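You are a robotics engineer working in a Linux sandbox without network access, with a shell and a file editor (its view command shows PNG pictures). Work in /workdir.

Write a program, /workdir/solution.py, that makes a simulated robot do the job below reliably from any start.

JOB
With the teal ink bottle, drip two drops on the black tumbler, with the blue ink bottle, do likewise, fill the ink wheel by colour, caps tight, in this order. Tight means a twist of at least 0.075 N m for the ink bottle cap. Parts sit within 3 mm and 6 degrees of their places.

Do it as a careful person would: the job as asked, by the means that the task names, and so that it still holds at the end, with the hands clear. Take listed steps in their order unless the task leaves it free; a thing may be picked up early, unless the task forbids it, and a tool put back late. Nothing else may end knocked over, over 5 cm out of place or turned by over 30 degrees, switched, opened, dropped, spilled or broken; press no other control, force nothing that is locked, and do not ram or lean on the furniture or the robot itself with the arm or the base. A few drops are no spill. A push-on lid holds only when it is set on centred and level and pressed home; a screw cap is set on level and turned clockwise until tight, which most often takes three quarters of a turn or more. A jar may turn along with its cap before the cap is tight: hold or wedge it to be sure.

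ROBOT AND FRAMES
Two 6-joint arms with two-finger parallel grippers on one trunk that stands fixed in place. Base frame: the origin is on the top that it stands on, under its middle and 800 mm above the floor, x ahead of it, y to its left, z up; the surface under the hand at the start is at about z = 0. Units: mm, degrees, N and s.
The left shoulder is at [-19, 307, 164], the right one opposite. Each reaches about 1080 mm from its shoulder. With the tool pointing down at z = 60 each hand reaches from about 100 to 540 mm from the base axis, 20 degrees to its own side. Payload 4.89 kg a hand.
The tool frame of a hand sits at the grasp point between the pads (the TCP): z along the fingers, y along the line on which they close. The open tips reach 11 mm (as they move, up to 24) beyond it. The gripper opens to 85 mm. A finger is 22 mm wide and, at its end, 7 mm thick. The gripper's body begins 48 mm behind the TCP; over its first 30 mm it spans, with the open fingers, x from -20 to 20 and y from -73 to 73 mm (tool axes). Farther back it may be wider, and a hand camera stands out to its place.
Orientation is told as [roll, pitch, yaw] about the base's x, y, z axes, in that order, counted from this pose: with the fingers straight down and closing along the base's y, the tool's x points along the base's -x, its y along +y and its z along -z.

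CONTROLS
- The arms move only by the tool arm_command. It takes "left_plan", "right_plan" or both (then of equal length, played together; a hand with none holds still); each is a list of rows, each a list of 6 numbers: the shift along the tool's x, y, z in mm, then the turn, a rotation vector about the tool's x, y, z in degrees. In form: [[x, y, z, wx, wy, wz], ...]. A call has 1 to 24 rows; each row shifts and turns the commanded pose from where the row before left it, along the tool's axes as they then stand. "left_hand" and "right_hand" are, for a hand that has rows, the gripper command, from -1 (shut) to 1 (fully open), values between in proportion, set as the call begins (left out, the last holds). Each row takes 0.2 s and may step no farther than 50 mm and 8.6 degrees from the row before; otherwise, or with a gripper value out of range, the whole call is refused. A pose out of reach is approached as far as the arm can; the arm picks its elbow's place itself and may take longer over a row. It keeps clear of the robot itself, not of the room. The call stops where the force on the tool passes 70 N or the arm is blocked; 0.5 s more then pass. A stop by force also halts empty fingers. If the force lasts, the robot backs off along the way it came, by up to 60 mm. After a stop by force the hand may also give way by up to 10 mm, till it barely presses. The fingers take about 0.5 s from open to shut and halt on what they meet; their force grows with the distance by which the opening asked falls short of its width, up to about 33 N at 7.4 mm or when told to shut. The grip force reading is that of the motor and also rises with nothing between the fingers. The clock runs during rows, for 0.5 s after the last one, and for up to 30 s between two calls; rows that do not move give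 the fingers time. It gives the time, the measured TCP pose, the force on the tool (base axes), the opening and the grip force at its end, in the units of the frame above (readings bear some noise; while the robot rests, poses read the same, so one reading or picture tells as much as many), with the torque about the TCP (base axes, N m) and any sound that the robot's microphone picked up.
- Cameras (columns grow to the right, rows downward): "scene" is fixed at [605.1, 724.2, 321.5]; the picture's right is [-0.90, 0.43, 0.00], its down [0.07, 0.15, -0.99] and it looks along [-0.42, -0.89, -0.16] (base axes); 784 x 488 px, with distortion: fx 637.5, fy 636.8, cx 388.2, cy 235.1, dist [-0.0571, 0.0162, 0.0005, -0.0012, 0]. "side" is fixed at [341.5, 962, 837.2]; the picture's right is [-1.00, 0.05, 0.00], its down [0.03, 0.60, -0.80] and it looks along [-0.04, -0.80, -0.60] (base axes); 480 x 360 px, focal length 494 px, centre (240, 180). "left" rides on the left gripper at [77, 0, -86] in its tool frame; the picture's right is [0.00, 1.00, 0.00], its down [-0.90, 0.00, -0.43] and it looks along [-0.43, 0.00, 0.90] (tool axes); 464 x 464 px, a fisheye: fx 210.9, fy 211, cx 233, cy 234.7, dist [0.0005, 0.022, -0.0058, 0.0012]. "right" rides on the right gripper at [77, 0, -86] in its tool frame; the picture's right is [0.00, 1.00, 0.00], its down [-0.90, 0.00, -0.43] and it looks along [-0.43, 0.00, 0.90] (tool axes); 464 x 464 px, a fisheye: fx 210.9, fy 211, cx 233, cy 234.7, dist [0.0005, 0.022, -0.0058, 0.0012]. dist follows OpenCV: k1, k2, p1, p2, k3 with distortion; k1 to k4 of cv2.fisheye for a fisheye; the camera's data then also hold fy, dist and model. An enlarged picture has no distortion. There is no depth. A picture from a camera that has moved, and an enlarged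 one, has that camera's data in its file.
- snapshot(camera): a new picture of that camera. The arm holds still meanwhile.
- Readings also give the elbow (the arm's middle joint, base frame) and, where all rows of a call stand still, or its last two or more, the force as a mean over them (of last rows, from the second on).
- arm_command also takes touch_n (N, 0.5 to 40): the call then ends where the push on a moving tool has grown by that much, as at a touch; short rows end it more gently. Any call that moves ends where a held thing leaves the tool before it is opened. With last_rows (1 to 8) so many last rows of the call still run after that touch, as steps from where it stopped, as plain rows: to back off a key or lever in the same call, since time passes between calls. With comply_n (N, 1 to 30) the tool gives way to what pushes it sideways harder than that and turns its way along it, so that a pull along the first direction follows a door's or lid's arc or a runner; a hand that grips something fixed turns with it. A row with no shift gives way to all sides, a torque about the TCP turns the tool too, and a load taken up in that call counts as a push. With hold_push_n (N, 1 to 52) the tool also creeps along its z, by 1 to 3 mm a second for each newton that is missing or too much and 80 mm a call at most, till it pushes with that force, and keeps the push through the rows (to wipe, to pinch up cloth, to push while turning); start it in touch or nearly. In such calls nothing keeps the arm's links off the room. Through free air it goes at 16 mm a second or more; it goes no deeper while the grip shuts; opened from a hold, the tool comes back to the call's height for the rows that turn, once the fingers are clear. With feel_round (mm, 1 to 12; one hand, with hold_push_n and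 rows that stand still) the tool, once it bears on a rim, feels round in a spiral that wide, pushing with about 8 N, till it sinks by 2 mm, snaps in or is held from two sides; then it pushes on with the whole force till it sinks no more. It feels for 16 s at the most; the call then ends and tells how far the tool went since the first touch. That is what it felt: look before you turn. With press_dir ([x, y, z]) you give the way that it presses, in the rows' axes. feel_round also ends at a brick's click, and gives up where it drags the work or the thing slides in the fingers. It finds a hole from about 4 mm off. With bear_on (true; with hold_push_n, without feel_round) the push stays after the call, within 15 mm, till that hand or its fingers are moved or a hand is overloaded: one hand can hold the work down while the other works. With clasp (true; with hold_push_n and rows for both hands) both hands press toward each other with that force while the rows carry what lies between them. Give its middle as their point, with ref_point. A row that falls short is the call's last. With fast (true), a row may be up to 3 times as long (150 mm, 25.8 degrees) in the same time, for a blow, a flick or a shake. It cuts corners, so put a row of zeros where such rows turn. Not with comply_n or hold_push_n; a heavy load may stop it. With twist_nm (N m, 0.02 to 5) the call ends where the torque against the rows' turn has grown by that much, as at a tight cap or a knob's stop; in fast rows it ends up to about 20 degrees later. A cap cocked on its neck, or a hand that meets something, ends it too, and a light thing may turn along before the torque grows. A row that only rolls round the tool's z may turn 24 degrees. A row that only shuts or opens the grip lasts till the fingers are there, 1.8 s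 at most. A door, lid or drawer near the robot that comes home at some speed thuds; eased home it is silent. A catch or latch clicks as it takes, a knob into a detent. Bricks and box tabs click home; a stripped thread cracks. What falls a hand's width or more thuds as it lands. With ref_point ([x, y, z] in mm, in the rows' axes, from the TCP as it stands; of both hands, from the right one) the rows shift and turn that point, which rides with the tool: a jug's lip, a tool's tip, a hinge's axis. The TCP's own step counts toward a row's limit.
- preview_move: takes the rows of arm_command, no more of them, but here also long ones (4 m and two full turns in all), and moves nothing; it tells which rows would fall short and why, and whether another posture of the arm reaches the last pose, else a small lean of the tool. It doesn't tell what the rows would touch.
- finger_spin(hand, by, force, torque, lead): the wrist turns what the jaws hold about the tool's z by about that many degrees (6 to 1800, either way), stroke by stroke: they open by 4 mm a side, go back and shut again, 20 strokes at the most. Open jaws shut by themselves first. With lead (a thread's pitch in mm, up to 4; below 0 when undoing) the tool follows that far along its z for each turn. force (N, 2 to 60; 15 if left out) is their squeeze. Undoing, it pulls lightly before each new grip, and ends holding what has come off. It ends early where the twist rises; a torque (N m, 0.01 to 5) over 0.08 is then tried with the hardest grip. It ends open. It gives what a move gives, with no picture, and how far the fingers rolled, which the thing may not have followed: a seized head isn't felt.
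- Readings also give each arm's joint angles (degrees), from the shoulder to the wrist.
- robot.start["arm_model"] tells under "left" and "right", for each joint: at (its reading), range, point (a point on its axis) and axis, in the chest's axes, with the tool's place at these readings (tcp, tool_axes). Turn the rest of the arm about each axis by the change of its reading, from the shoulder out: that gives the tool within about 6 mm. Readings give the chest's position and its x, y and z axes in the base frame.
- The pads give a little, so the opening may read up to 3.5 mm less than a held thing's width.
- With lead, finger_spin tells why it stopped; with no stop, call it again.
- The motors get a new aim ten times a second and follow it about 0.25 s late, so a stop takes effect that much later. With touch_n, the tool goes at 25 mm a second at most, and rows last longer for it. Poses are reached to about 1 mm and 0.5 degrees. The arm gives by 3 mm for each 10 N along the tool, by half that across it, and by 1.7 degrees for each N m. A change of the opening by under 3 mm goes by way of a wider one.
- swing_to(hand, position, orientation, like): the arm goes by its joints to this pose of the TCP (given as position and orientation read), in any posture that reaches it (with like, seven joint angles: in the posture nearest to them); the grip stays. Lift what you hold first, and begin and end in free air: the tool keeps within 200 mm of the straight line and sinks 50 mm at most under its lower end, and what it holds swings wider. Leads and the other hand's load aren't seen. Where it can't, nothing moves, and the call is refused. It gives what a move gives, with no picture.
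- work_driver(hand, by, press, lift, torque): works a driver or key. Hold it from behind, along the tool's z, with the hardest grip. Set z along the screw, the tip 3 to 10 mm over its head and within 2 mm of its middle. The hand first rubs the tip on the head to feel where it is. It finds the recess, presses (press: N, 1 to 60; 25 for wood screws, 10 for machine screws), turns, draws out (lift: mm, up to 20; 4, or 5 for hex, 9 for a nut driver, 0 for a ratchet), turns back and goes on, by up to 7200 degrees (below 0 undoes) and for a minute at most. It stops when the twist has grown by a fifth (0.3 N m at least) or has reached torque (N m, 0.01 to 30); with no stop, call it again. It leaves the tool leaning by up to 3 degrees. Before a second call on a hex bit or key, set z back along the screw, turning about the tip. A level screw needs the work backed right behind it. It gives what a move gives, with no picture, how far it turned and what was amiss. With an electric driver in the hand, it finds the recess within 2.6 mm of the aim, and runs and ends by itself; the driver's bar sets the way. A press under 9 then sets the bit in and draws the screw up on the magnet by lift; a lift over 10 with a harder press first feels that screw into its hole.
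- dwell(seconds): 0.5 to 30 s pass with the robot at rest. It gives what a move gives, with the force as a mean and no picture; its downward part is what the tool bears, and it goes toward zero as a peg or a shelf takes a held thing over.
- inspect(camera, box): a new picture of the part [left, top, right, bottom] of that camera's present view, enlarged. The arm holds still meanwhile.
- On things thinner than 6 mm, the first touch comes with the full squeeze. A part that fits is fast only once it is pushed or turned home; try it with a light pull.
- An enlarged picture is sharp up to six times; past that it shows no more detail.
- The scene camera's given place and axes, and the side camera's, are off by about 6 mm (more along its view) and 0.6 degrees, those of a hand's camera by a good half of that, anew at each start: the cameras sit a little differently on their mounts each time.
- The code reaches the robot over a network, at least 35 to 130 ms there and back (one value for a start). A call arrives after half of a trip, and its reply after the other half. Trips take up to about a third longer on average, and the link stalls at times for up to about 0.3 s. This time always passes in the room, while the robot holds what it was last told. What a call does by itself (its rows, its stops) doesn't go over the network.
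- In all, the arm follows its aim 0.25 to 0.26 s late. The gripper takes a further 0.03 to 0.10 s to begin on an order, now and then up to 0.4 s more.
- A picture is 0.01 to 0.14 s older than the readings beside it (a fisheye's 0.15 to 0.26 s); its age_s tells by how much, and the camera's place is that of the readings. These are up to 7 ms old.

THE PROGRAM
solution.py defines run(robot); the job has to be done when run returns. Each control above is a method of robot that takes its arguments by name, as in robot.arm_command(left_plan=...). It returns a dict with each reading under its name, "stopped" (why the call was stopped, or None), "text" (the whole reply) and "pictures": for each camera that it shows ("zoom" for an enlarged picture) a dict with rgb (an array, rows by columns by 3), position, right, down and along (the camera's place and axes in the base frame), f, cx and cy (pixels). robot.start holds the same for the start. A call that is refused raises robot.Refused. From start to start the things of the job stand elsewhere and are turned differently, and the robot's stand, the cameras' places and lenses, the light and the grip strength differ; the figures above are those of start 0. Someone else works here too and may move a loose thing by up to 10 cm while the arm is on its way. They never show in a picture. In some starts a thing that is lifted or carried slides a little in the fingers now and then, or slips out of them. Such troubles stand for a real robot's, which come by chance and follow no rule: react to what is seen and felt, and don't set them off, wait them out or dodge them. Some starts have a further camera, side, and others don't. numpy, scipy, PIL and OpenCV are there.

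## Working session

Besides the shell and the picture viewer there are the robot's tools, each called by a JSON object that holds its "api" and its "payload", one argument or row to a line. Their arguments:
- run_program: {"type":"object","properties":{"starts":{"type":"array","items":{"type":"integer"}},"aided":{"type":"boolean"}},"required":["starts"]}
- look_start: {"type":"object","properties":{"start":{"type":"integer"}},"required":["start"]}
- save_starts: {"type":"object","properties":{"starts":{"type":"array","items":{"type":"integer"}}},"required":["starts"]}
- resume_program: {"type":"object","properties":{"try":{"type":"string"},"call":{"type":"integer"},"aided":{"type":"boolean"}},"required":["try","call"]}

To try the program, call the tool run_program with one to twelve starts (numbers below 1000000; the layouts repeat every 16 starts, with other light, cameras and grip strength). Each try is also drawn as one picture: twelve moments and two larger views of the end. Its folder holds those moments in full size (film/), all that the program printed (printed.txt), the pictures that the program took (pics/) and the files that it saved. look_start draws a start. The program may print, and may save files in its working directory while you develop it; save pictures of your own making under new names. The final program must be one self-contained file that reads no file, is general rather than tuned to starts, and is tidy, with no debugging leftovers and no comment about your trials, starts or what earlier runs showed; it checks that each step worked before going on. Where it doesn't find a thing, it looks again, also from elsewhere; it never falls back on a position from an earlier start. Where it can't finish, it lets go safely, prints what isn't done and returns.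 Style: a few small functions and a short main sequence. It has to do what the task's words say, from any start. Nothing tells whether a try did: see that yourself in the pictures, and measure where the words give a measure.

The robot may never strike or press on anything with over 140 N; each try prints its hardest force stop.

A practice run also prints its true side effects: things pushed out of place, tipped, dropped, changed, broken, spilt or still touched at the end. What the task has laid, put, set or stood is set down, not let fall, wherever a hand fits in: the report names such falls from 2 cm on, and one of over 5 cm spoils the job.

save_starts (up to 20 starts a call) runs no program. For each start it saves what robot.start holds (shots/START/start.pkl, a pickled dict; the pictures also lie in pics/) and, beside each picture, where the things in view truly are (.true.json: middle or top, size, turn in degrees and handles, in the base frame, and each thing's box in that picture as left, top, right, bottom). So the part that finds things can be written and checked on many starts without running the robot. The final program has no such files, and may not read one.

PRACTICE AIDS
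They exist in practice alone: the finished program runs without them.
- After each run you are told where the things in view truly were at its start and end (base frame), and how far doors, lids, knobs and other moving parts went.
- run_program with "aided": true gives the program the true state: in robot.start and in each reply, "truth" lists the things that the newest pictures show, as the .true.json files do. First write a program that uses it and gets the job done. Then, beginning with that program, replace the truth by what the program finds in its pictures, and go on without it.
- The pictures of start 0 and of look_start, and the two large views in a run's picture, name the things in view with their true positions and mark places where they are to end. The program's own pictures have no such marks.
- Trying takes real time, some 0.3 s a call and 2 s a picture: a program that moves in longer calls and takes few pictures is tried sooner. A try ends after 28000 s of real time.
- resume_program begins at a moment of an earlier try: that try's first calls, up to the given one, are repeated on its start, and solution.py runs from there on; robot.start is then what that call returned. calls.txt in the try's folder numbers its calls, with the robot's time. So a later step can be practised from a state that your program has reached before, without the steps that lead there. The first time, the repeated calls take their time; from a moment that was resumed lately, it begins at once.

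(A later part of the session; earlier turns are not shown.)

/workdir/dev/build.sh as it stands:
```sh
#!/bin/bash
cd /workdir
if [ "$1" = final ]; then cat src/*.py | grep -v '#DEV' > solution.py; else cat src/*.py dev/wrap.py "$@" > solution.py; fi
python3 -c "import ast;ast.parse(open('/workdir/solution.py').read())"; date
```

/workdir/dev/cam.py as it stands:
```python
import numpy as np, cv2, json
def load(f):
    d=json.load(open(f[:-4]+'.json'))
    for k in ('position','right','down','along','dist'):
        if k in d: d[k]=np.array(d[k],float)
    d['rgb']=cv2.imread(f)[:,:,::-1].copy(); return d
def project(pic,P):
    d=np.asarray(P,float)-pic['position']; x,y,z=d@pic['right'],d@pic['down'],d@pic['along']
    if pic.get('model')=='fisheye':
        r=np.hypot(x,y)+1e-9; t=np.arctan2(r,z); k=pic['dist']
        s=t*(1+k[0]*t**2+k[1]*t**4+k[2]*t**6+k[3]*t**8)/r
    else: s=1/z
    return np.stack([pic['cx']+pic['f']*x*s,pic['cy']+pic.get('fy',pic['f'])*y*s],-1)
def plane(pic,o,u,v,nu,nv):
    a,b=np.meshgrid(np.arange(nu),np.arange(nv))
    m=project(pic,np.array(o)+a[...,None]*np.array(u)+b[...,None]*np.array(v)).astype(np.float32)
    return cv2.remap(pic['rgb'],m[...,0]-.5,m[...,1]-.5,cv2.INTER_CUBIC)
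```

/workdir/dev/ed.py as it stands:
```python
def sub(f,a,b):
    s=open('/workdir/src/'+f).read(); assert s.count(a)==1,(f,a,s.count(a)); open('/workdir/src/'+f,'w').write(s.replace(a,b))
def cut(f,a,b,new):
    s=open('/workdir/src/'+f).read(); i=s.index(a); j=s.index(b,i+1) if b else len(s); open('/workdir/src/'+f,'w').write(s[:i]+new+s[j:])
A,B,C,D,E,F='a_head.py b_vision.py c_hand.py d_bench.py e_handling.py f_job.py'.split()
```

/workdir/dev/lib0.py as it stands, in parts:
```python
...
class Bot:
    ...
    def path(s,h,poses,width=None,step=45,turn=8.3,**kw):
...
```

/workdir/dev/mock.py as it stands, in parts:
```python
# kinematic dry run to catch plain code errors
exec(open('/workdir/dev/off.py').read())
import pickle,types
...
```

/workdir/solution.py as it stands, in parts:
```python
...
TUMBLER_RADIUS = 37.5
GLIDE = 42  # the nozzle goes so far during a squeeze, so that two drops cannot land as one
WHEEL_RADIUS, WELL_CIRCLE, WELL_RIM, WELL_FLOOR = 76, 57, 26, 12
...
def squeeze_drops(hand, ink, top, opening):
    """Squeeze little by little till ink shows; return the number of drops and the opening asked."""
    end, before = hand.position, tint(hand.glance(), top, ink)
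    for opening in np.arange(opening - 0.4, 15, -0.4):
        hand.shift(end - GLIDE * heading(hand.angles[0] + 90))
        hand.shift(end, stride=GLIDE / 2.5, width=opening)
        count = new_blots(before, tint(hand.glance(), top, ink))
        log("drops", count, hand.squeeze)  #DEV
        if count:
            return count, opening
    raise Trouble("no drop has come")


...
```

{"api": "resume_program", "payload": {
  "try": "049_start76",
  "call": 132
}}

```text
start 76: the program ran to its end; ended at 906 s after 660 calls; force stops 0; side effects: none; picture: runs/060_start76/film.png
truly, at the start (base frame, mm): teal ink bottle middle [215.0, -200.0, 43.0], turned -72.0 degrees; black tumbler middle [350.0, 135.0, 96.0], turned 0.0 degrees; blue ink bottle middle [206.0, -254.0, 43.0], turned -70.0 degrees; red ink bottle middle [297.0, -142.0, 43.0], turned -142.0 degrees; orange ink bottle middle [274.0, -198.0, 43.0], turned -85.0 degrees; yellow ink bottle middle [345.0, -324.0, 43.0], turned -14.0 degrees; green ink bottle middle [290.0, -264.0, 43.0], turned -96.0 degrees; purple ink bottle middle [207.0, -316.0, 43.0], turned -89.0 degrees; pink ink bottle middle [238.0, -409.0, 13.0], turned -93.0 degrees; white ink bottle middle [232.0, -142.0, 43.0], turned -84.0 degrees; ink bottle cap middle [167.0, -173.0, 17.0], turned -91.0 degrees; ink bottle cap middle [157.0, -229.0, 17.0], turned -90.0 degrees; white tumbler middle [675.0, -439.0, 285.0], turned -90.0 degrees; pink foam arm middle [675.0, -435.0, 175.0], turned -90.0 degrees; lid middle [535.0, -180.0, 83.0], turned -65.0 degrees; alcohol spray bottle trigger middle [649.0, -550.0, 180.0], turned to -0.0 degrees (shut 0.0, open 20.0)
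truly, at the end (base frame, mm): teal ink bottle middle [127.0, 13.0, 43.0], turned -162.0 degrees; black tumbler middle [350.0, 134.0, 96.0], turned 0.0 degrees; blue ink bottle middle [170.0, 3.0, 43.0], turned -65.0 degrees; red ink bottle middle [297.0, -142.0, 43.0], turned -142.0 degrees; orange ink bottle middle [274.0, -198.0, 43.0], turned -85.0 degrees; yellow ink bottle middle [345.0, -324.0, 43.0], turned -14.0 degrees; green ink bottle middle [290.0, -264.0, 43.0], turned -96.0 degrees; purple ink bottle middle [207.0, -316.0, 43.0], turned -89.0 degrees; pink ink bottle middle [238.0, -409.0, 13.0], turned -93.0 degrees; white ink bottle middle [232.0, -142.0, 43.0], turned -84.0 degrees; ink bottle cap middle [167.0, -173.0, 17.0], turned -91.0 degrees; ink bottle cap middle [157.0, -229.0, 17.0], turned -90.0 degrees; ink bottle cap middle [232.0, -142.0, 73.0], turned -84.0 degrees; ink bottle cap middle [297.0, -142.0, 73.0], turned -142.0 degrees; parchment sheet middle [365.0, 89.0, 1.0], its own corners [[202.0, 272.0, 0.0], [224.0, -112.0, 5.0], [529.0, -94.0, 5.0], [506.0, 290.0, 0.0]], 100% lying open; ink bottle cap middle [274.0, -198.0, 73.0], turned -85.0 degrees
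truly, parts that move: alcohol spray bottle trigger turns from 0 (shut) to 20 (open) degrees: -0 at the start, -0 to -0 on the way, -0 at the end
25.9:3 11 10 12 16 16 20 | 26.0:5 7 11 12 16 16 20 | 25.9:4 8 8 11 16 16 20 | 26.0:5 8 11 11 16 16 21 | 26.0:4 7 12 12 16 16 20 | 25.8:5 6 11 12 16 21 | 26.3:3 9 9 12 16 16 20 | 26.0:3 6 12 12 16 16 20 | 25.9:5 9 8 12 16 16 20 | 26.3:4 8 9 12 16 16 21 | 26.0:5 7 12 12 16 16 21 | 26.3:4 9 8 12 16 16 21 | 26.0:5 7 12 12 16 16 21 | 26.3:3 3/6 2/7 3/8 6/10 5/12 9/12 12/12 12/16 12/16 16/16 16/21 | 26.0:3 5 11 11 16 16 20 | 25.9:4 9 9 11 16 16 21 | 26.3:5 9 9 12 16 16 20 | 26.0:4 9 8 12 16 16 20 | 26.0:5 8 11 12 16 21 | 26.0:5 8 12 12 16 21 | 26.3:4 9 8 16 16 21 | 26.0:4 8 12 12 16 20 | 26.0:5 8 11 11 16 20 | 26.0:5 8 12 11 16 20 | 26.3:5 11 11 12 16 20 | 26.3:5 10 11 12 16 20 | 26.0:5 8 11 12 16 20 | 26.0:5 4/7 3/11 5/11 5/11 9/12 12/12 12/16 13/16 16/21 | 25.9:5 8 8 12 16 17 21 | 26.0:3 8 12 11 16 20 | 26.3:4 11 11 12 16 21 | 26.0:5 8 12 12 16 20 | 26.0:4 8 12 12 16 20 | 26.3:4 11 11 12 16 20 | 26.0:5 7 11 11 16 20 | 26.0:5 8 12 12 16 20 | 26.0:6 8 12 12 15 20 | 26.0:5 8 12 12 16 20 | 26.3:5 11 11 12 15 21 | 26.0:5 8 12 12 16 20 | 26.3:4 11 11 12 16 20 | 26.3:5 5/5 4/9 5/11 5/11 9/12 8/15 9/15 13/17 16/16 16/20 | 26.0:5 8 12 12 16 20 | 26.0:5 11 12 16 16 21 | 26.3:4 12 10 12 17 20 | 26.3:5 11 11 15 16 20 | 26.3:5 11 11 16 16 20 | 26.3:5 11 11 16 16 20 | 26.3:5 12 11 16 20 | 26.3:5 10 12 16 15 21 | 26.9:4 10 12 16 20 | 26.6:5 11 12 16 20 | 26.6:5 11 12 16 20 | 26.6:4 11 12 16 20 | 26.6:5 11 12 16 20 | 26.6:5 6/7 8/8 8/12 5/11 12/11 12/16 13/16 16/16 16/20
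```

```bash
cd /workdir && cat > /tmp/e2.py <<'EOF'
import sys; sys.path.insert(0,'/workdir/dev')
from ed import *
sub(F,'for opening in np.arange(opening - 0.4, 15, -0.4):','for opening in SQUEEZES[SQUEEZES < opening]:')
sub(A,'GLIDE = 42 ','''SQUEEZES = np.arange(27, 15, -0.5)  # openings to ask in turn; the fingers ignore finer steps
GLIDE = 42 ''')
EOF
python3 /tmp/e2.py && python3 dev/mock.py | tail -1; dev/build.sh final; awk 'length>100' solution.py; grep -n SQUEEZES solution.py
```

```text
157.80000000000013 77
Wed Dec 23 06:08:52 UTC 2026
44:SQUEEZES = np.arange(27, 15, -0.5)  # openings to ask in turn; the fingers ignore finer steps
902:    for opening in SQUEEZES[SQUEEZES < opening]:
```

{"api": "run_program", "payload": {
  "starts": [200,201,202,203,204,205,206,207,208,209,210,211]
}}

```text
start 200: the program ran to its end; ended at 649 s after 379 calls; force stops 0; side effects: none; picture: runs/061_start200/film.png
truly, at the start (base frame, mm): teal ink bottle middle [215.0, -184.0, 43.0], turned -45.0 degrees; black tumbler middle [350.0, 135.0, 96.0], turned 0.0 degrees; blue ink bottle middle [239.0, -271.0, 43.0], turned 30.0 degrees; red ink bottle middle [305.0, -148.0, 43.0], turned -68.0 degrees; orange ink bottle middle [277.0, -208.0, 43.0], turned -79.0 degrees; yellow ink bottle middle [380.0, -329.0, 43.0], turned -92.0 degrees; green ink bottle middle [282.0, -328.0, 43.0], turned 162.0 degrees; purple ink bottle middle [166.0, -299.0, 43.0], turned -100.0 degrees; pink ink bottle middle [204.0, -391.0, 43.0], turned -164.0 degrees; white ink bottle middle [185.0, -121.0, 43.0], turned -85.0 degrees; ink bottle cap middle [160.0, -182.0, 17.0], turned -64.0 degrees; ink bottle cap middle [162.0, -233.0, 17.0], turned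 -90.0 degrees; ink bottle cap middle [305.0, -148.0, 73.0], turned -68.0 degrees; lid middle [535.0, -180.0, 83.0], turned -65.0 degrees; ink bottle cap middle [277.0, -208.0, 73.0], turned -79.0 degrees; ink bottle cap middle [282.0, -328.0, 73.0], turned 162.0 degrees
truly, at the end (base frame, mm): teal ink bottle middle [471.0, -221.0, 55.0], turned -148.0 degrees; black tumbler middle [350.0, 134.0, 96.0], turned 0.0 degrees; blue ink bottle middle [446.0, -251.0, 55.0], turned 52.0 degrees; red ink bottle middle [374.0, -164.0, 55.0], turned -30.0 degrees; orange ink bottle middle [407.0, -145.0, 55.0], turned -93.0 degrees; yellow ink bottle middle [446.0, -152.0, 55.0], turned -151.0 degrees; green ink bottle middle [471.0, -182.0, 55.0], turned 150.0 degrees; purple ink bottle middle [407.0, -257.0, 55.0], turned -150.0 degrees; pink ink bottle middle [373.0, -238.0, 55.0], turned -31.0 degrees; white ink bottle middle [360.0, -201.0, 55.0], turned -90.0 degrees; ink bottle cap middle [471.0, -221.0, 85.0], turned 80.0 degrees; ink bottle cap middle [446.0, -251.0, 85.0], turned 139.0 degrees; ink bottle cap middle [360.0, -201.0, 85.0], turned -91.0 degrees; ink bottle cap middle [373.0, -238.0, 85.0], turned -31.0 degrees; ink bottle cap middle [374.0, -164.0, 85.0], turned -30.0 degrees; ink bottle cap middle [407.0, -257.0, 85.0], turned -150.0 degrees
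truly, parts that move: drive socket turns from 0 (shut) to 360 (open) degrees: 598.1 at the start, 598.1 to 3820.7 on the way, 3820.7 at the end; dial turns from 0 (shut) to 355 (open) degrees: 0 at the start, 0 to 0 on the way, 0 at the end
Done.

start 201: the program ran to its end; ended at 667 s after 396 calls; force stops 0; side effects: none; picture: runs/061_start201/film.png
truly, at the start (base frame, mm): teal ink bottle middle [211.0, -204.0, 43.0], turned -61.0 degrees; black tumbler middle [350.0, 135.0, 96.0], turned 0.0 degrees; blue ink bottle middle [215.0, -275.0, 43.0], turned -69.0 degrees; red ink bottle middle [297.0, -177.0, 43.0], turned -90.0 degrees; orange ink bottle middle [276.0, -232.0, 43.0], turned -65.0 degrees; yellow ink bottle middle [277.0, -287.0, 43.0], turned -32.0 degrees; green ink bottle middle [361.0, -341.0, 43.0], turned -106.0 degrees; purple ink bottle middle [179.0, -327.0, 43.0], turned 2.0 degrees; pink ink bottle middle [244.0, -352.0, 43.0], turned 79.0 degrees; white ink bottle middle [240.0, -142.0, 43.0], turned -88.0 degrees; ink bottle cap middle [159.0, -187.0, 17.0], turned -80.0 degrees; ink bottle cap middle [166.0, -252.0, 17.0], turned -89.0 degrees; lid middle [535.0, -180.0, 83.0], turned -65.0 degrees; dial middle [550.0, -120.0, 48.0], turned to 0.0 degrees (shut 0.0, open 355.0); lid middle [535.0, -255.0, 83.0], turned -92.0 degrees; glitter jar middle [535.0, -180.0, 43.0], turned -65.0 degrees
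truly, at the end (base frame, mm): teal ink bottle middle [471.0, -221.0, 55.0], turned -159.0 degrees; black tumbler middle [350.0, 134.0, 96.0], turned 0.0 degrees; blue ink bottle middle [446.0, -251.0, 55.0], turned -53.0 degrees; red ink bottle middle [374.0, -165.0, 55.0], turned -60.0 degrees; orange ink bottle middle [407.0, -145.0, 55.0], turned -66.0 degrees; yellow ink bottle middle [446.0, -152.0, 55.0], turned -47.0 degrees; green ink bottle middle [471.0, -181.0, 55.0], turned -52.0 degrees; purple ink bottle middle [408.0, -257.0, 55.0], turned -31.0 degrees; pink ink bottle middle [374.0, -238.0, 55.0], turned 89.0 degrees; white ink bottle middle [360.0, -201.0, 55.0], turned -91.0 degrees; ink bottle cap middle [446.0, -251.0, 85.0], turned 139.0 degrees; ink bottle cap middle [471.0, -221.0, 85.0], turned 58.0 degrees; ink bottle cap middle [360.0, -201.0, 85.0], turned -91.0 degrees; ink bottle cap middle [374.0, -238.0, 85.0], turned 89.0 degrees; ink bottle cap middle [374.0, -165.0, 85.0], turned -60.0 degrees; ink bottle cap middle [407.0, -145.0, 85.0], turned -66.0 degrees
truly, parts that move: dial turns from 0 (shut) to 355 (open) degrees: 0 at the start, 0 to 0 on the way, 0 at the end; drive socket turns from 0 (shut) to 360 (open) degrees: 361.1 at the start, 361.1 to 3596.3 on the way, 3596.3 at the end; turner switch turns from -12 (shut) to 12 (open) degrees: 12 at the start, 12 to 12 on the way, 12 at the end
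Done.

start 202: the program ran to its end; ended at 707 s after 391 calls; force stops 0; side effects: none; picture: runs/061_start202/film.png
truly, at the start (base frame, mm): teal ink bottle middle [211.0, -201.0, 43.0], turned -71.0 degrees; black tumbler middle [350.0, 135.0, 96.0], turned 0.0 degrees; blue ink bottle middle [227.0, -276.0, 43.0], turned -69.0 degrees; red ink bottle middle [279.0, -148.0, 43.0], turned -98.0 degrees; orange ink bottle middle [390.0, -333.0, 43.0], turned -44.0 degrees; yellow ink bottle middle [294.0, -239.0, 43.0], turned -122.0 degrees; green ink bottle middle [321.0, -343.0, 43.0], turned 80.0 degrees; purple ink bottle middle [157.0, -302.0, 43.0], turned -97.0 degrees; pink ink bottle middle [187.0, -413.0, 43.0], turned -103.0 degrees; white ink bottle middle [187.0, -132.0, 43.0], turned -86.0 degrees; ink bottle cap middle [162.0, -175.0, 17.0], turned -90.0 degrees; ink bottle cap middle [178.0, -253.0, 17.0], turned -88.0 degrees; ink bottle cap middle [157.0, -302.0, 73.0], turned -97.0 degrees; ink bottle cap middle [321.0, -343.0, 73.0], turned 80.0 degrees; ink bottle cap middle [294.0, -239.0, 73.0], turned -122.0 degrees; ink bottle cap middle [187.0, -413.0, 73.0], turned -103.0 degrees
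truly, at the end (base frame, mm): teal ink bottle middle [471.0, -223.0, 55.0], turned -160.0 degrees; black tumbler middle [350.0, 134.0, 96.0], turned 180.0 degrees; blue ink bottle middle [445.0, -253.0, 55.0], turned -39.0 degrees; red ink bottle middle [375.0, -165.0, 55.0], turned -69.0 degrees; orange ink bottle middle [409.0, -146.0, 55.0], turned -77.0 degrees; yellow ink bottle middle [447.0, -154.0, 55.0], turned -122.0 degrees; green ink bottle middle [472.0, -184.0, 55.0], turned 150.0 degrees; purple ink bottle middle [407.0, -259.0, 55.0], turned -140.0 degrees; pink ink bottle middle [374.0, -239.0, 55.0], turned 11.0 degrees; white ink bottle middle [360.0, -202.0, 55.0], turned -91.0 degrees; ink bottle cap middle [471.0, -223.0, 85.0], turned 42.0 degrees; ink bottle cap middle [445.0, -253.0, 85.0], turned 136.0 degrees; ink bottle cap middle [360.0, -202.0, 85.0], turned -91.0 degrees; ink bottle cap middle [374.0, -239.0, 85.0], turned 11.0 degrees; ink bottle cap middle [375.0, -165.0, 85.0], turned -69.0 degrees; ink bottle cap middle [407.0, -259.0, 85.0], turned -140.0 degrees
truly, parts that move: drive socket turns from 0 (shut) to 360 (open) degrees: 337.9 at the start, 337.9 to 3848.3 on the way, 3848.3 at the end; turner switch turns from -12 (shut) to 12 (open) degrees: 12 at the start, 12 to 12 on the way, 12 at the end
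Done.

start 203: the program ran to its end; ended at 670 s after 394 calls; force stops 0; side effects: none; picture: runs/061_start203/film.png
truly, at the start (base frame, mm): teal ink bottle middle [226.0, -210.0, 43.0], turned -168.0 degrees; black tumbler middle [350.0, 135.0, 96.0], turned 0.0 degrees; blue ink bottle middle [246.0, -271.0, 43.0], turned -169.0 degrees; red ink bottle middle [307.0, -132.0, 43.0], turned -96.0 degrees; orange ink bottle middle [283.0, -209.0, 43.0], turned -87.0 degrees; yellow ink bottle middle [365.0, -324.0, 43.0], turned -105.0 degrees; green ink bottle middle [299.0, -329.0, 43.0], turned -173.0 degrees; purple ink bottle middle [251.0, -320.0, 43.0], turned 98.0 degrees; pink ink bottle middle [165.0, -308.0, 43.0], turned -105.0 degrees; white ink bottle middle [186.0, -119.0, 43.0], turned -52.0 degrees; ink bottle cap middle [159.0, -188.0, 17.0], turned -89.0 degrees; ink bottle cap middle [162.0, -233.0, 17.0], turned -90.0 degrees; ink bottle cap middle [251.0, -320.0, 73.0], turned 98.0 degrees; ink bottle cap middle [165.0, -308.0, 73.0], turned -105.0 degrees; ink bottle cap middle [299.0, -329.0, 73.0], turned -173.0 degrees; ink bottle cap middle [299.0, -397.0, 73.0], turned -106.0 degrees
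truly, at the end (base frame, mm): teal ink bottle middle [472.0, -221.0, 55.0], turned 99.0 degrees; black tumbler middle [350.0, 134.0, 96.0], turned 0.0 degrees; blue ink bottle middle [447.0, -251.0, 55.0], turned -122.0 degrees; red ink bottle middle [375.0, -165.0, 55.0], turned -67.0 degrees; orange ink bottle middle [409.0, -145.0, 55.0], turned -90.0 degrees; yellow ink bottle middle [447.0, -152.0, 55.0], turned -97.0 degrees; green ink bottle middle [472.0, -182.0, 55.0], turned 165.0 degrees; purple ink bottle middle [409.0, -257.0, 55.0], turned 132.0 degrees; pink ink bottle middle [375.0, -238.0, 55.0], turned -97.0 degrees; white ink bottle middle [361.0, -202.0, 55.0], turned -49.0 degrees; ink bottle cap middle [472.0, -221.0, 85.0], turned 53.0 degrees; ink bottle cap middle [447.0, -251.0, 85.0], turned 124.0 degrees; ink bottle cap middle [361.0, -202.0, 85.0], turned -49.0 degrees; ink bottle cap middle [375.0, -238.0, 85.0], turned -97.0 degrees; ink bottle cap middle [375.0, -165.0, 85.0], turned -67.0 degrees; ink bottle cap middle [409.0, -257.0, 85.0], turned 132.0 degrees
truly, parts that move: drive socket turns from 0 (shut) to 360 (open) degrees: 594.1 at the start, 594.1 to 3699.8 on the way, 3699.8 at the end; dial turns from 0 (shut) to 355 (open) degrees: 0 at the start, 0 to 0 on the way, 0 at the end; turner switch turns from -12 (shut) to 12 (open) degrees: 12 at the start, 12 to 12 on the way, 12 at the end
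Done.

start 204: the program ran to its end; ended at 700 s after 413 calls; force stops 0; side effects: none; picture: runs/061_start204/film.png
truly, at the start (base frame, mm): teal ink bottle middle [215.0, -200.0, 43.0], turned -72.0 degrees; black tumbler middle [350.0, 135.0, 96.0], turned 0.0 degrees; blue ink bottle middle [206.0, -254.0, 43.0], turned -70.0 degrees; red ink bottle middle [297.0, -142.0, 43.0], turned -142.0 degrees; orange ink bottle middle [274.0, -198.0, 43.0], turned -85.0 degrees; yellow ink bottle middle [345.0, -324.0, 43.0], turned -14.0 degrees; green ink bottle middle [290.0, -264.0, 43.0], turned -96.0 degrees; purple ink bottle middle [207.0, -316.0, 43.0], turned -89.0 degrees; pink ink bottle middle [238.0, -409.0, 13.0], turned -93.0 degrees; white ink bottle middle [232.0, -142.0, 43.0], turned -84.0 degrees; ink bottle cap middle [167.0, -173.0, 17.0], turned -91.0 degrees; ink bottle cap middle [157.0, -229.0, 17.0], turned -90.0 degrees; ink bottle cap middle [345.0, -324.0, 73.0], turned -14.0 degrees; heat gun switch middle [368.0, -563.0, 49.0], slid to 0.0 (shut 0.0, open 16.0); lid middle [535.0, -180.0, 83.0], turned -65.0 degrees; heat gun middle [396.0, -520.0, 28.0], turned 60.0 degrees
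truly, at the end (base frame, mm): teal ink bottle middle [471.0, -221.0, 55.0], turned -167.0 degrees; black tumbler middle [350.0, 134.0, 96.0], turned -178.0 degrees; blue ink bottle middle [446.0, -251.0, 55.0], turned -47.0 degrees; red ink bottle middle [374.0, -165.0, 55.0], turned -153.0 degrees; orange ink bottle middle [408.0, -145.0, 55.0], turned -91.0 degrees; yellow ink bottle middle [446.0, -152.0, 55.0], turned -91.0 degrees; green ink bottle middle [471.0, -182.0, 55.0], turned -90.0 degrees; purple ink bottle middle [408.0, -257.0, 55.0], turned -119.0 degrees; pink ink bottle middle [374.0, -238.0, 55.0], turned 11.0 degrees; white ink bottle middle [361.0, -201.0, 55.0], turned -52.0 degrees; ink bottle cap middle [471.0, -221.0, 85.0], turned 39.0 degrees; ink bottle cap middle [446.0, -251.0, 85.0], turned 138.0 degrees; ink bottle cap middle [361.0, -201.0, 85.0], turned -52.0 degrees; ink bottle cap middle [374.0, -165.0, 85.0], turned -153.0 degrees; ink bottle cap middle [374.0, -238.0, 85.0], turned 11.0 degrees; ink bottle cap middle [408.0, -145.0, 85.0], turned -91.0 degrees
truly, parts that move: heat gun switch slides from 0 (shut) to 16 (open) mm: 0 at the start, 0 to 0 on the way, 0 at the end; drive socket turns from 0 (shut) to 360 (open) degrees: 361.7 at the start, 361.7 to 3785.3 on the way, 3785.3 at the end; turner switch turns from -12 (shut) to 12 (open) degrees: 12 at the start, 12 to 12 on the way, 12 at the end
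Done.

start 205: the program ran to its end; ended at 722 s after 419 calls; force stops 0; side effects: none; picture: runs/061_start205/film.png
truly, at the start (base frame, mm): teal ink bottle middle [208.0, -203.0, 43.0], turned -69.0 degrees; black tumbler middle [350.0, 135.0, 96.0], turned 0.0 degrees; blue ink bottle middle [245.0, -273.0, 43.0], turned 71.0 degrees; red ink bottle middle [285.0, -165.0, 43.0], turned 113.0 degrees; orange ink bottle middle [264.0, -219.0, 43.0], turned -79.0 degrees; yellow ink bottle middle [294.0, -274.0, 43.0], turned -92.0 degrees; green ink bottle middle [422.0, -329.0, 43.0], turned 163.0 degrees; purple ink bottle middle [217.0, -331.0, 43.0], turned -67.0 degrees; pink ink bottle middle [176.0, -394.0, 43.0], turned 95.0 degrees; white ink bottle middle [194.0, -87.0, 43.0], turned -57.0 degrees; ink bottle cap middle [158.0, -179.0, 17.0], turned -87.0 degrees; ink bottle cap middle [162.0, -233.0, 17.0], turned -90.0 degrees; lid middle [535.0, -180.0, 83.0], turned -65.0 degrees; dial middle [550.0, -120.0, 48.0], turned to 0.0 degrees (shut 0.0, open 355.0); kitchen timer middle [550.0, -120.0, 17.0], turned -90.0 degrees; ink bottle cap middle [299.0, -397.0, 73.0], turned -106.0 degrees
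truly, at the end (base frame, mm): teal ink bottle middle [471.0, -221.0, 55.0], turned -74.0 degrees; black tumbler middle [350.0, 134.0, 96.0], turned 0.0 degrees; blue ink bottle middle [446.0, -251.0, 55.0], turned 116.0 degrees; red ink bottle middle [374.0, -164.0, 55.0], turned 151.0 degrees; orange ink bottle middle [408.0, -145.0, 55.0], turned -83.0 degrees; yellow ink bottle middle [446.0, -151.0, 55.0], turned -107.0 degrees; green ink bottle middle [471.0, -182.0, 55.0], turned 91.0 degrees; purple ink bottle middle [407.0, -257.0, 55.0], turned -41.0 degrees; pink ink bottle middle [373.0, -238.0, 55.0], turned -151.0 degrees; white ink bottle middle [360.0, -201.0, 55.0], turned -151.0 degrees; ink bottle cap middle [446.0, -251.0, 85.0], turned 143.0 degrees; ink bottle cap middle [471.0, -221.0, 85.0], turned 39.0 degrees; ink bottle cap middle [360.0, -201.0, 85.0], turned -151.0 degrees; ink bottle cap middle [374.0, -164.0, 85.0], turned 151.0 degrees; ink bottle cap middle [373.0, -238.0, 85.0], turned -151.0 degrees; ink bottle cap middle [408.0, -145.0, 85.0], turned -83.0 degrees
truly, parts that move: dial turns from 0 (shut) to 355 (open) degrees: 0 at the start, 0 to 0 on the way, 0 at the end; drive socket turns from 0 (shut) to 360 (open) degrees: 361 at the start, 361 to 4210.9 on the way, 4210.9 at the end; turner switch turns from -12 (shut) to 12 (open) degrees: 12 at the start, 12 to 12 on the way, 12 at the end
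Not done: just 2 drops of blue ink

start 206: the program ran to its end; ended at 601 s after 358 calls; force stops 0; side effects: none; picture: runs/061_start206/film.png
truly, at the start (base frame, mm): teal ink bottle middle [216.0, -198.0, 43.0], turned -72.0 degrees; black tumbler middle [350.0, 135.0, 96.0], turned 0.0 degrees; blue ink bottle middle [213.0, -272.0, 43.0], turned -67.0 degrees; red ink bottle middle [290.0, -178.0, 43.0], turned -104.0 degrees; orange ink bottle middle [384.0, -341.0, 43.0], turned -95.0 degrees; yellow ink bottle middle [293.0, -271.0, 43.0], turned -122.0 degrees; green ink bottle middle [272.0, -333.0, 43.0], turned 30.0 degrees; purple ink bottle middle [216.0, -327.0, 43.0], turned 5.0 degrees; pink ink bottle middle [221.0, -404.0, 43.0], turned 8.0 degrees; white ink bottle middle [215.0, -146.0, 43.0], turned -102.0 degrees; ink bottle cap middle [167.0, -171.0, 17.0], turned -91.0 degrees; ink bottle cap middle [163.0, -250.0, 17.0], turned -86.0 degrees; white tumbler middle [675.0, -439.0, 285.0], turned -90.0 degrees; pink foam arm middle [675.0, -435.0, 175.0], turned -90.0 degrees; alcohol spray bottle trigger middle [649.0, -550.0, 180.0], turned to -0.0 degrees (shut 0.0, open 20.0); green foam arm middle [675.0, -326.0, 175.0], turned -90.0 degrees
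truly, at the end (base frame, mm): teal ink bottle middle [470.0, -222.0, 55.0], turned -167.0 degrees; black tumbler middle [350.0, 134.0, 96.0], turned 0.0 degrees; blue ink bottle middle [445.0, -251.0, 55.0], turned -41.0 degrees; red ink bottle middle [374.0, -164.0, 55.0], turned -76.0 degrees; orange ink bottle middle [408.0, -145.0, 55.0], turned -43.0 degrees; yellow ink bottle middle [446.0, -153.0, 55.0], turned -122.0 degrees; green ink bottle middle [470.0, -183.0, 55.0], turned 2.0 degrees; purple ink bottle middle [406.0, -257.0, 55.0], turned 12.0 degrees; pink ink bottle middle [373.0, -238.0, 55.0], turned 14.0 degrees; white ink bottle middle [360.0, -201.0, 55.0], turned -90.0 degrees; ink bottle cap middle [445.0, -251.0, 85.0], turned 136.0 degrees; ink bottle cap middle [470.0, -222.0, 85.0], turned 52.0 degrees; ink bottle cap middle [360.0, -201.0, 85.0], turned -90.0 degrees; ink bottle cap middle [373.0, -238.0, 85.0], turned 14.0 degrees; ink bottle cap middle [374.0, -164.0, 85.0], turned -76.0 degrees; ink bottle cap middle [406.0, -257.0, 85.0], turned 12.0 degrees
truly, parts that move: alcohol spray bottle trigger turns from 0 (shut) to 20 (open) degrees: -0 at the start, -0 to -0 on the way, -0 at the end; drive socket turns from 0 (shut) to 360 (open) degrees: 365.2 at the start, 365.2 to 628.6 on the way, 628.6 at the end; dial turns from 0 (shut) to 355 (open) degrees: 0 at the start, 0 to 0 on the way, 0 at the end
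Done.

start 207: the program ran to its end; ended at 671 s after 394 calls; force stops 0; side effects: none; picture: runs/061_start207/film.png
truly, at the start (base frame, mm): teal ink bottle middle [220.0, -217.0, 43.0], turned 179.0 degrees; black tumbler middle [350.0, 135.0, 96.0], turned 0.0 degrees; blue ink bottle middle [174.0, -297.0, 43.0], turned -103.0 degrees; red ink bottle middle [300.0, -164.0, 43.0], turned -71.0 degrees; orange ink bottle middle [293.0, -225.0, 43.0], turned -48.0 degrees; yellow ink bottle middle [348.0, -321.0, 43.0], turned -98.0 degrees; green ink bottle middle [297.0, -340.0, 43.0], turned -109.0 degrees; purple ink bottle middle [246.0, -305.0, 43.0], turned 79.0 degrees; pink ink bottle middle [221.0, -362.0, 43.0], turned 148.0 degrees; white ink bottle middle [207.0, -160.0, 43.0], turned -71.0 degrees; ink bottle cap middle [162.0, -175.0, 17.0], turned -90.0 degrees; ink bottle cap middle [150.0, -234.0, 17.0], turned -84.0 degrees; ink bottle cap middle [299.0, -397.0, 73.0], turned -106.0 degrees; ink bottle cap middle [297.0, -340.0, 73.0], turned -109.0 degrees; ink bottle cap middle [221.0, -362.0, 73.0], turned 148.0 degrees; ink bottle cap middle [246.0, -305.0, 73.0], turned 79.0 degrees
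truly, at the end (base frame, mm): teal ink bottle middle [472.0, -221.0, 55.0], turned 85.0 degrees; black tumbler middle [350.0, 134.0, 96.0], turned 0.0 degrees; blue ink bottle middle [447.0, -251.0, 55.0], turned -78.0 degrees; red ink bottle middle [375.0, -165.0, 55.0], turned -30.0 degrees; orange ink bottle middle [408.0, -145.0, 55.0], turned -44.0 degrees; yellow ink bottle middle [447.0, -152.0, 55.0], turned -115.0 degrees; green ink bottle middle [472.0, -182.0, 55.0], turned -175.0 degrees; purple ink bottle middle [408.0, -257.0, 55.0], turned 84.0 degrees; pink ink bottle middle [375.0, -238.0, 55.0], turned 148.0 degrees; white ink bottle middle [361.0, -201.0, 55.0], turned -72.0 degrees; ink bottle cap middle [447.0, -251.0, 85.0], turned 140.0 degrees; ink bottle cap middle [472.0, -221.0, 85.0], turned 56.0 degrees; ink bottle cap middle [361.0, -201.0, 85.0], turned -72.0 degrees; ink bottle cap middle [375.0, -165.0, 85.0], turned -30.0 degrees; ink bottle cap middle [375.0, -238.0, 85.0], turned 148.0 degrees; ink bottle cap middle [408.0, -145.0, 85.0], turned -44.0 degrees
truly, parts that move: drive socket turns from 0 (shut) to 360 (open) degrees: 352.4 at the start, 352.4 to 3913.3 on the way, 3913.3 at the end; turner switch turns from -12 (shut) to 12 (open) degrees: 12 at the start, 12 to 12 on the way, 12 at the end
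Done.

start 208: the program ran to its end; ended at 691 s after 413 calls; force stops 0; side effects: none; picture: runs/061_start208/film.png
truly, at the start (base frame, mm): teal ink bottle middle [211.0, -151.0, 43.0], turned -71.0 degrees; black tumbler middle [350.0, 185.0, 96.0], turned 0.0 degrees; blue ink bottle middle [211.0, -208.0, 43.0], turned -70.0 degrees; red ink bottle middle [246.0, -96.0, 43.0], turned -132.0 degrees; orange ink bottle middle [275.0, -162.0, 43.0], turned -58.0 degrees; yellow ink bottle middle [385.0, -276.0, 43.0], turned -60.0 degrees; green ink bottle middle [269.0, -225.0, 43.0], turned -76.0 degrees; purple ink bottle middle [206.0, -267.0, 43.0], turned -97.0 degrees; pink ink bottle middle [209.0, -364.0, 43.0], turned -131.0 degrees; white ink bottle middle [179.0, -63.0, 43.0], turned -83.0 degrees; ink bottle cap middle [162.0, -125.0, 17.0], turned -90.0 degrees; ink bottle cap middle [162.0, -183.0, 17.0], turned -90.0 degrees; lid middle [535.0, -130.0, 83.0], turned -65.0 degrees; dial middle [550.0, -70.0, 48.0], turned to 0.0 degrees (shut 0.0, open 355.0); lid middle [535.0, -205.0, 83.0], turned -92.0 degrees; glitter jar middle [535.0, -130.0, 43.0], turned -65.0 degrees
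truly, at the end (base frame, mm): teal ink bottle middle [471.0, -171.0, 55.0], turned -164.0 degrees; black tumbler middle [350.0, 184.0, 96.0], turned 0.0 degrees; blue ink bottle middle [446.0, -201.0, 55.0], turned -45.0 degrees; red ink bottle middle [374.0, -114.0, 55.0], turned -90.0 degrees; orange ink bottle middle [408.0, -95.0, 55.0], turned -57.0 degrees; yellow ink bottle middle [446.0, -102.0, 55.0], turned -130.0 degrees; green ink bottle middle [471.0, -132.0, 55.0], turned -64.0 degrees; purple ink bottle middle [408.0, -207.0, 55.0], turned -90.0 degrees; pink ink bottle middle [374.0, -187.0, 55.0], turned -91.0 degrees; white ink bottle middle [361.0, -151.0, 55.0], turned -91.0 degrees; ink bottle cap middle [471.0, -171.0, 85.0], turned 58.0 degrees; ink bottle cap middle [446.0, -201.0, 85.0], turned 138.0 degrees; ink bottle cap middle [361.0, -151.0, 85.0], turned -91.0 degrees; ink bottle cap middle [374.0, -187.0, 85.0], turned -91.0 degrees; ink bottle cap middle [374.0, -114.0, 85.0], turned -90.0 degrees; ink bottle cap middle [408.0, -207.0, 85.0], turned -90.0 degrees
truly, parts that move: dial turns from 0 (shut) to 355 (open) degrees: 0 at the start, 0 to 0 on the way, 0 at the end; alcohol spray bottle trigger turns from 0 (shut) to 20 (open) degrees: -0 at the start, -0 to -0 on the way, -0 at the end; heat gun switch slides from 0 (shut) to 16 (open) mm: 0 at the start, 0 to 0 on the way, 0 at the end; drive socket turns from 0 (shut) to 360 (open) degrees: 2455.3 at the start, 2455.3 to 4205.8 on the way, 4205.8 at the end; turner switch turns from -12 (shut) to 12 (open) degrees: 12 at the start, 12 to 12 on the way, 12 at the end
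Done.

start 209: the program ran to its end; ended at 643 s after 381 calls; force stops 0; side effects: none; picture: runs/061_start209/film.png
truly, at the start (base frame, mm): teal ink bottle middle [226.0, -184.0, 43.0], turned -64.0 degrees; black tumbler middle [350.0, 135.0, 96.0], turned 0.0 degrees; blue ink bottle middle [212.0, -242.0, 43.0], turned -76.0 degrees; red ink bottle middle [305.0, -138.0, 43.0], turned 169.0 degrees; orange ink bottle middle [290.0, -211.0, 43.0], turned -80.0 degrees; yellow ink bottle middle [347.0, -312.0, 43.0], turned -107.0 degrees; green ink bottle middle [419.0, -337.0, 43.0], turned -70.0 degrees; purple ink bottle middle [237.0, -315.0, 43.0], turned -82.0 degrees; pink ink bottle middle [163.0, -322.0, 43.0], turned -93.0 degrees; white ink bottle middle [192.0, -119.0, 43.0], turned -79.0 degrees; ink bottle cap middle [174.0, -164.0, 17.0], turned -83.0 degrees; ink bottle cap middle [166.0, -212.0, 17.0], turned -96.0 degrees; ink bottle cap middle [299.0, -397.0, 73.0], turned -106.0 degrees; ink bottle cap middle [347.0, -312.0, 73.0], turned -107.0 degrees; ink bottle cap middle [237.0, -315.0, 73.0], turned -82.0 degrees; ink bottle cap middle [419.0, -337.0, 73.0], turned -70.0 degrees
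truly, at the end (base frame, mm): teal ink bottle middle [469.0, -222.0, 55.0], turned -161.0 degrees; black tumbler middle [350.0, 134.0, 96.0], turned 0.0 degrees; blue ink bottle middle [444.0, -251.0, 55.0], turned -61.0 degrees; red ink bottle middle [373.0, -164.0, 55.0], turned -158.0 degrees; orange ink bottle middle [407.0, -145.0, 55.0], turned -91.0 degrees; yellow ink bottle middle [445.0, -153.0, 55.0], turned -127.0 degrees; green ink bottle middle [470.0, -183.0, 55.0], turned -91.0 degrees; purple ink bottle middle [405.0, -258.0, 55.0], turned -92.0 degrees; pink ink bottle middle [372.0, -238.0, 55.0], turned 24.0 degrees; white ink bottle middle [359.0, -201.0, 55.0], turned -92.0 degrees; ink bottle cap middle [444.0, -251.0, 85.0], turned 139.0 degrees; ink bottle cap middle [470.0, -222.0, 85.0], turned 41.0 degrees; ink bottle cap middle [359.0, -201.0, 85.0], turned -92.0 degrees; ink bottle cap middle [372.0, -238.0, 85.0], turned 24.0 degrees; ink bottle cap middle [373.0, -164.0, 85.0], turned -158.0 degrees; ink bottle cap middle [405.0, -258.0, 85.0], turned -92.0 degrees
truly, parts that move: drive socket turns from 0 (shut) to 360 (open) degrees: 601.3 at the start, 601.3 to 3536.6 on the way, 3536.6 at the end
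Done.

start 210: the program ran to its end; ended at 632 s after 376 calls; force stops 0; side effects: none; picture: runs/061_start210/film.png
truly, at the start (base frame, mm): teal ink bottle middle [223.0, -201.0, 43.0], turned -82.0 degrees; black tumbler middle [350.0, 135.0, 96.0], turned 0.0 degrees; blue ink bottle middle [211.0, -258.0, 43.0], turned -70.0 degrees; red ink bottle middle [275.0, -173.0, 43.0], turned 78.0 degrees; orange ink bottle middle [363.0, -347.0, 43.0], turned -89.0 degrees; yellow ink bottle middle [297.0, -229.0, 43.0], turned -81.0 degrees; green ink bottle middle [283.0, -277.0, 43.0], turned -88.0 degrees; purple ink bottle middle [184.0, -313.0, 43.0], turned -62.0 degrees; pink ink bottle middle [234.0, -380.0, 43.0], turned 95.0 degrees; white ink bottle middle [187.0, -99.0, 43.0], turned -85.0 degrees; ink bottle cap middle [180.0, -166.0, 17.0], turned -101.0 degrees; ink bottle cap middle [162.0, -233.0, 17.0], turned -90.0 degrees; ink bottle cap middle [184.0, -313.0, 73.0], turned -62.0 degrees; ink bottle cap middle [234.0, -380.0, 73.0], turned 95.0 degrees; ink bottle cap middle [283.0, -277.0, 73.0], turned -88.0 degrees; ink bottle cap middle [299.0, -397.0, 73.0], turned -106.0 degrees
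truly, at the end (base frame, mm): teal ink bottle middle [470.0, -221.0, 55.0], turned -154.0 degrees; black tumbler middle [350.0, 134.0, 96.0], turned -180.0 degrees; blue ink bottle middle [445.0, -251.0, 55.0], turned -46.0 degrees; red ink bottle middle [374.0, -164.0, 55.0], turned 107.0 degrees; orange ink bottle middle [407.0, -145.0, 55.0], turned -119.0 degrees; yellow ink bottle middle [446.0, -152.0, 55.0], turned -92.0 degrees; green ink bottle middle [471.0, -182.0, 55.0], turned -174.0 degrees; purple ink bottle middle [407.0, -258.0, 55.0], turned -108.0 degrees; pink ink bottle middle [373.0, -238.0, 55.0], turned -157.0 degrees; white ink bottle middle [360.0, -201.0, 55.0], turned -91.0 degrees; ink bottle cap middle [470.0, -221.0, 85.0], turned 75.0 degrees; ink bottle cap middle [445.0, -251.0, 85.0], turned 139.0 degrees; ink bottle cap middle [360.0, -201.0, 85.0], turned -91.0 degrees; ink bottle cap middle [373.0, -238.0, 85.0], turned -157.0 degrees; ink bottle cap middle [374.0, -164.0, 85.0], turned 107.0 degrees; ink bottle cap middle [407.0, -258.0, 85.0], turned -108.0 degrees
truly, parts that move: drive socket turns from 0 (shut) to 360 (open) degrees: 341 at the start, 341 to 3634.3 on the way, 3634.3 at the end; turner switch turns from -12 (shut) to 12 (open) degrees: 12 at the start, 12 to 12 on the way, 12 at the end
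Done.

start 211: the program ran to its end; ended at 1511 s after 975 calls; force stops 0; side effects: none; picture: runs/061_start211/film.png
truly, at the start (base frame, mm): teal ink bottle middle [211.0, -201.0, 43.0], turned -71.0 degrees; black tumbler middle [350.0, 135.0, 96.0], turned 0.0 degrees; blue ink bottle middle [229.0, -267.0, 43.0], turned 103.0 degrees; red ink bottle middle [285.0, -148.0, 43.0], turned -112.0 degrees; orange ink bottle middle [380.0, -323.0, 43.0], turned -82.0 degrees; yellow ink bottle middle [302.0, -270.0, 43.0], turned -87.0 degrees; green ink bottle middle [256.0, -327.0, 43.0], turned -86.0 degrees; purple ink bottle middle [201.0, -318.0, 43.0], turned -85.0 degrees; pink ink bottle middle [186.0, -387.0, 43.0], turned -52.0 degrees; white ink bottle middle [183.0, -105.0, 43.0], turned -110.0 degrees; ink bottle cap middle [162.0, -175.0, 17.0], turned -90.0 degrees; ink bottle cap middle [162.0, -243.0, 17.0], turned -93.0 degrees; lid middle [535.0, -180.0, 83.0], turned -65.0 degrees; dial middle [550.0, -120.0, 48.0], turned to 0.0 degrees (shut 0.0, open 355.0); ink bottle cap middle [299.0, -397.0, 73.0], turned -106.0 degrees; glitter jar middle [535.0, -180.0, 43.0], turned -65.0 degrees
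truly, at the end (base frame, mm): teal ink bottle middle [126.0, 13.0, 43.0], turned -160.0 degrees; black tumbler middle [350.0, 133.0, 96.0], turned 0.0 degrees; blue ink bottle middle [274.0, -239.0, 14.0], turned 88.0 degrees; red ink bottle middle [285.0, -148.0, 43.0], turned -112.0 degrees; orange ink bottle middle [380.0, -323.0, 43.0], turned -82.0 degrees; yellow ink bottle middle [302.0, -270.0, 43.0], turned -87.0 degrees; green ink bottle middle [256.0, -327.0, 43.0], turned -86.0 degrees; purple ink bottle middle [201.0, -318.0, 43.0], turned -85.0 degrees; pink ink bottle middle [186.0, -387.0, 43.0], turned -52.0 degrees; white ink bottle middle [183.0, -105.0, 43.0], turned -110.0 degrees; ink bottle cap middle [162.0, -175.0, 17.0], turned -90.0 degrees; ink bottle cap middle [162.0, -243.0, 17.0], turned -93.0 degrees; ink bottle cap middle [380.0, -323.0, 73.0], turned -82.0 degrees; lid middle [535.0, -255.0, 83.0], turned -92.0 degrees; ink bottle cap middle [302.0, -270.0, 73.0], turned -87.0 degrees; ink bottle cap middle [299.0, -397.0, 73.0], turned -106.0 degrees
truly, parts that move: dial turns from 0 (shut) to 355 (open) degrees: 0 at the start, 0 to 0 on the way, 0 at the end; drive socket turns from 0 (shut) to 360 (open) degrees: 616.4 at the start, 616.4 to 22612.1 on the way, 22612.1 at the end
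Trouble: stopped in row 8 (left hand): the held thing left the tool; the commanded pose is now the measured one
Trouble: the blue bottle is not in sight
Trouble: the blue bottle is not in sight
Trouble: the blue bottle is not in sight
Trouble: the blue bottle is not in sight
Trouble: the blue bottle is not in sight
Trouble: the blue bottle is not in sight
Trouble: the blue bottle is not in sight
Trouble: the blue bottle is not in sight
Trouble: a thing is not where it was
Not done: just 2 drops of blue ink, seating the red bottle, seating the orange bottle, seating the yellow bottle, seating the green bottle, seating the teal bottle, seating the blue bottle, seating the purple bottle, seating the pink bottle, seating the white bottle, tightening the red cap, tightening the orange cap, tightening the yellow cap, tightening the green cap, tightening the teal cap, tightening the blue cap, tightening the purple cap, tightening the pink cap, tightening the white cap
```

```bash
cd /workdir && cp solution.py dev/final_061.py && python3 dev/t49.py '061_start20*' 061_start210 | cut -c6- ; cat dev/off.py; cat dev/t50.py | head -30; ls runs/061_start211/pics | grep png | tr '\n' ' ' | sed 's/.png//g; s/_left/L/g; s/_zoom/z/g' | cut -c1-1500
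```

```text
061_start200 24 24 [4, 5, 4, 5]
061_start201 18 18 [2, 3, 4, 3]
061_start202 21 21 [4, 4, 5, 2]
061_start203 21 21 [3, 5, 3, 4]
061_start204 19 19 [4, 3, 2, 4]
061_start205 20 20 [4, 3, 4, 3]
061_start206 13 13 [2, 3, 2]
061_start207 24 24 [5, 4, 4, 5]
061_start208 26 26 [3, 7, 3, 7]
061_start209 18 18 [3, 4, 5]
061_start210 18 18 [3, 3, 3, 3]
import sys,glob,re,json,time
sys.path.insert(0,'/workdir/dev')
from cam import load
exec(''.join(open(f).read() for f in sorted(glob.glob('/workdir/src/*.py'))))
np.set_printoptions(suppress=True,linewidth=200,precision=2)
def log(*a): print(*[round(float(x), 2) if isinstance(x, (float, np.floating)) else x for x in a])
def mount_of(d):
    try: return np.load(d+'/mount.npy')[:6]
    except Exception: return np.array(re.findall(r'mount \[(.*?)\]',open(d+'/log.txt').read())[-1].split(),float)[:6]
def views_of(d,kind): return [View(dict(balanced(load(f)),name=f),mount_of(d)) for f in sorted(glob.glob(d+'/pics/*%s.png'%kind)) if '/000_' not in f]
def looks(d):
    "for each inspect call: (call, file, following log line, truth, last pose line)"
    files=sorted(glob.glob(d+'/pics/*zoom.png'),key=lambda f:int(f.split('/')[-1].split('_')[0]))
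    L=open(d+'/log.txt').read().split('\n')
    try: T=dict(json.loads(l) for l in open(d+'/truth.jsonl'))
    except Exception: T={}
    out=[];pose=''
    for i,l in enumerate(L):
        m=re.match(r'  #(\d+) inspect',l)
        if m: out.append((int(m[1]),files[len(out)] if len(out)<len(files) else None,L[i+1],T.get(int(m[1]),[]),pose))
        elif ' t ' in l and l.startswith('  #'): pose=l
    return out
def vecs(l): return [np.array(v.split(),float) for v in re.findall(r'\[([-\d. e]*?)\]',l)]
def view_of(d,f): return View(balanced(load(f)),mount_of(d))
exec(open('/workdir/dev/off.py').read())
def pics(d,kind): return sorted([f for f in glob.glob(d+'/pics/*%s.png'%kind) if '/000_' not in f],key=lambda f:int(f.split('/')[-1].split('_')[0]))
def recal(d):
  sv=[View(balanced(load(f)),np.zeros(6)) for f in pics(d,'left')[:6]]
  score,wheel=rough_wheel(sv,np.array([350,-150,0]),350)
  return fit_mount([View(balanced(load(f)),np.zeros(6)) for f in pics(d,'zoom')[:4]],wheel)+(sv,)
if __name__=='__main__':
 for d in sorted(sum([glob.glob('runs/'+a) for a in sys.argv[1:]],[])):
  print(d); mount,wheel,sv=recal(d)
  print(find_tumbler([View(v.picture,mount) for v in sv]).ravel())
  W=[]
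  for f in pics(d,'zoom')[4:]:
    v=View(balanced(load(f)),mount)
    if apart(v.eye,wheel)<15:
      W.append(exact_wheel(v,rough_wheel([v],wheel,24)[1]))
  print(*[w.round(1) for w in W[::3]+W[-3:]])
000L 000_right 000_scene 000_side 008L 010L 012L 017L 019L 022L 025z 027z 030z 032z 035z 037z 039z 042z 044z 047z 049z 051z 054z 056z 059z 061z 064z 078z 092L 095L 098L 1001z 1003z 1005z 1007z 1009z 1011z 1013z 1015z 1017z 1020z 1022z 1024z 1026z 1028z 102L 1030z 1032z 1034z 105L 109L 111L 114L 118L 129z 139L 141L 143L 147L 149L 151L 154z 158z 160z 162z 164z 167z 169z 171z 173z 175z 177z 179z 182z 184z 186z 188z 190z 192z 195z 197z 199z 201z 203z 206z 208z 210z 212z 214z 216z 218z 221z 223z 225z 227z 229z 231z 234z 236z 238z 240z 242z 247L 249L 251L 254L 256L 258L 261z 265z 267z 269z 271z 273z 275z 277z 280z 282z 284z 286z 288z 290z 292z 294z 296z 298z 301z 303z 305z 307z 309z 311z 313z 315z 317z 319z 321z 324z 326z 328z 330z 332z 334z 336z 338z 340z 343z 345z 347z 349z 351z 355L 357L 359L 363L 365L 367L 369z 373z 375z 377z 379z 381z 383z 385z 387z 389z 391z 393z 395z 398z 400z 402z 404z 406z 408z 410z 412z 414z 416z 418z 420z 423z 425z 427z 429z 431z 433z 435z 437z 439z 441z 443z 445z 450L 452L 454L 457L 459L 461L 463z 467z 469z 471z 473z 475z 477z 479z 481z 483z 485z 487z 489z 491z 493z 496z 498z 500z 502z 504z 506z 508z 510z 512z 514z 516z 518z 520z 522z 524z 527z 529z 531z 533z 535z 537z 539z 541z 545L 547L 549L 553L 555L 557L 559z 562z 564z 566z 568z 570z 573z 575z 577z 579z 581z 583z 585z 587z 589z 591z 593z 595z 597z 599z 601z 603z 605z 607z 609z 612z 614z 616z 618z 620z 622z 624z 626z 628z 630z 632z 634z 636z 638z 640z 642z 644z 649L 651L 653L 656L 658L 660L 662z 665z
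```

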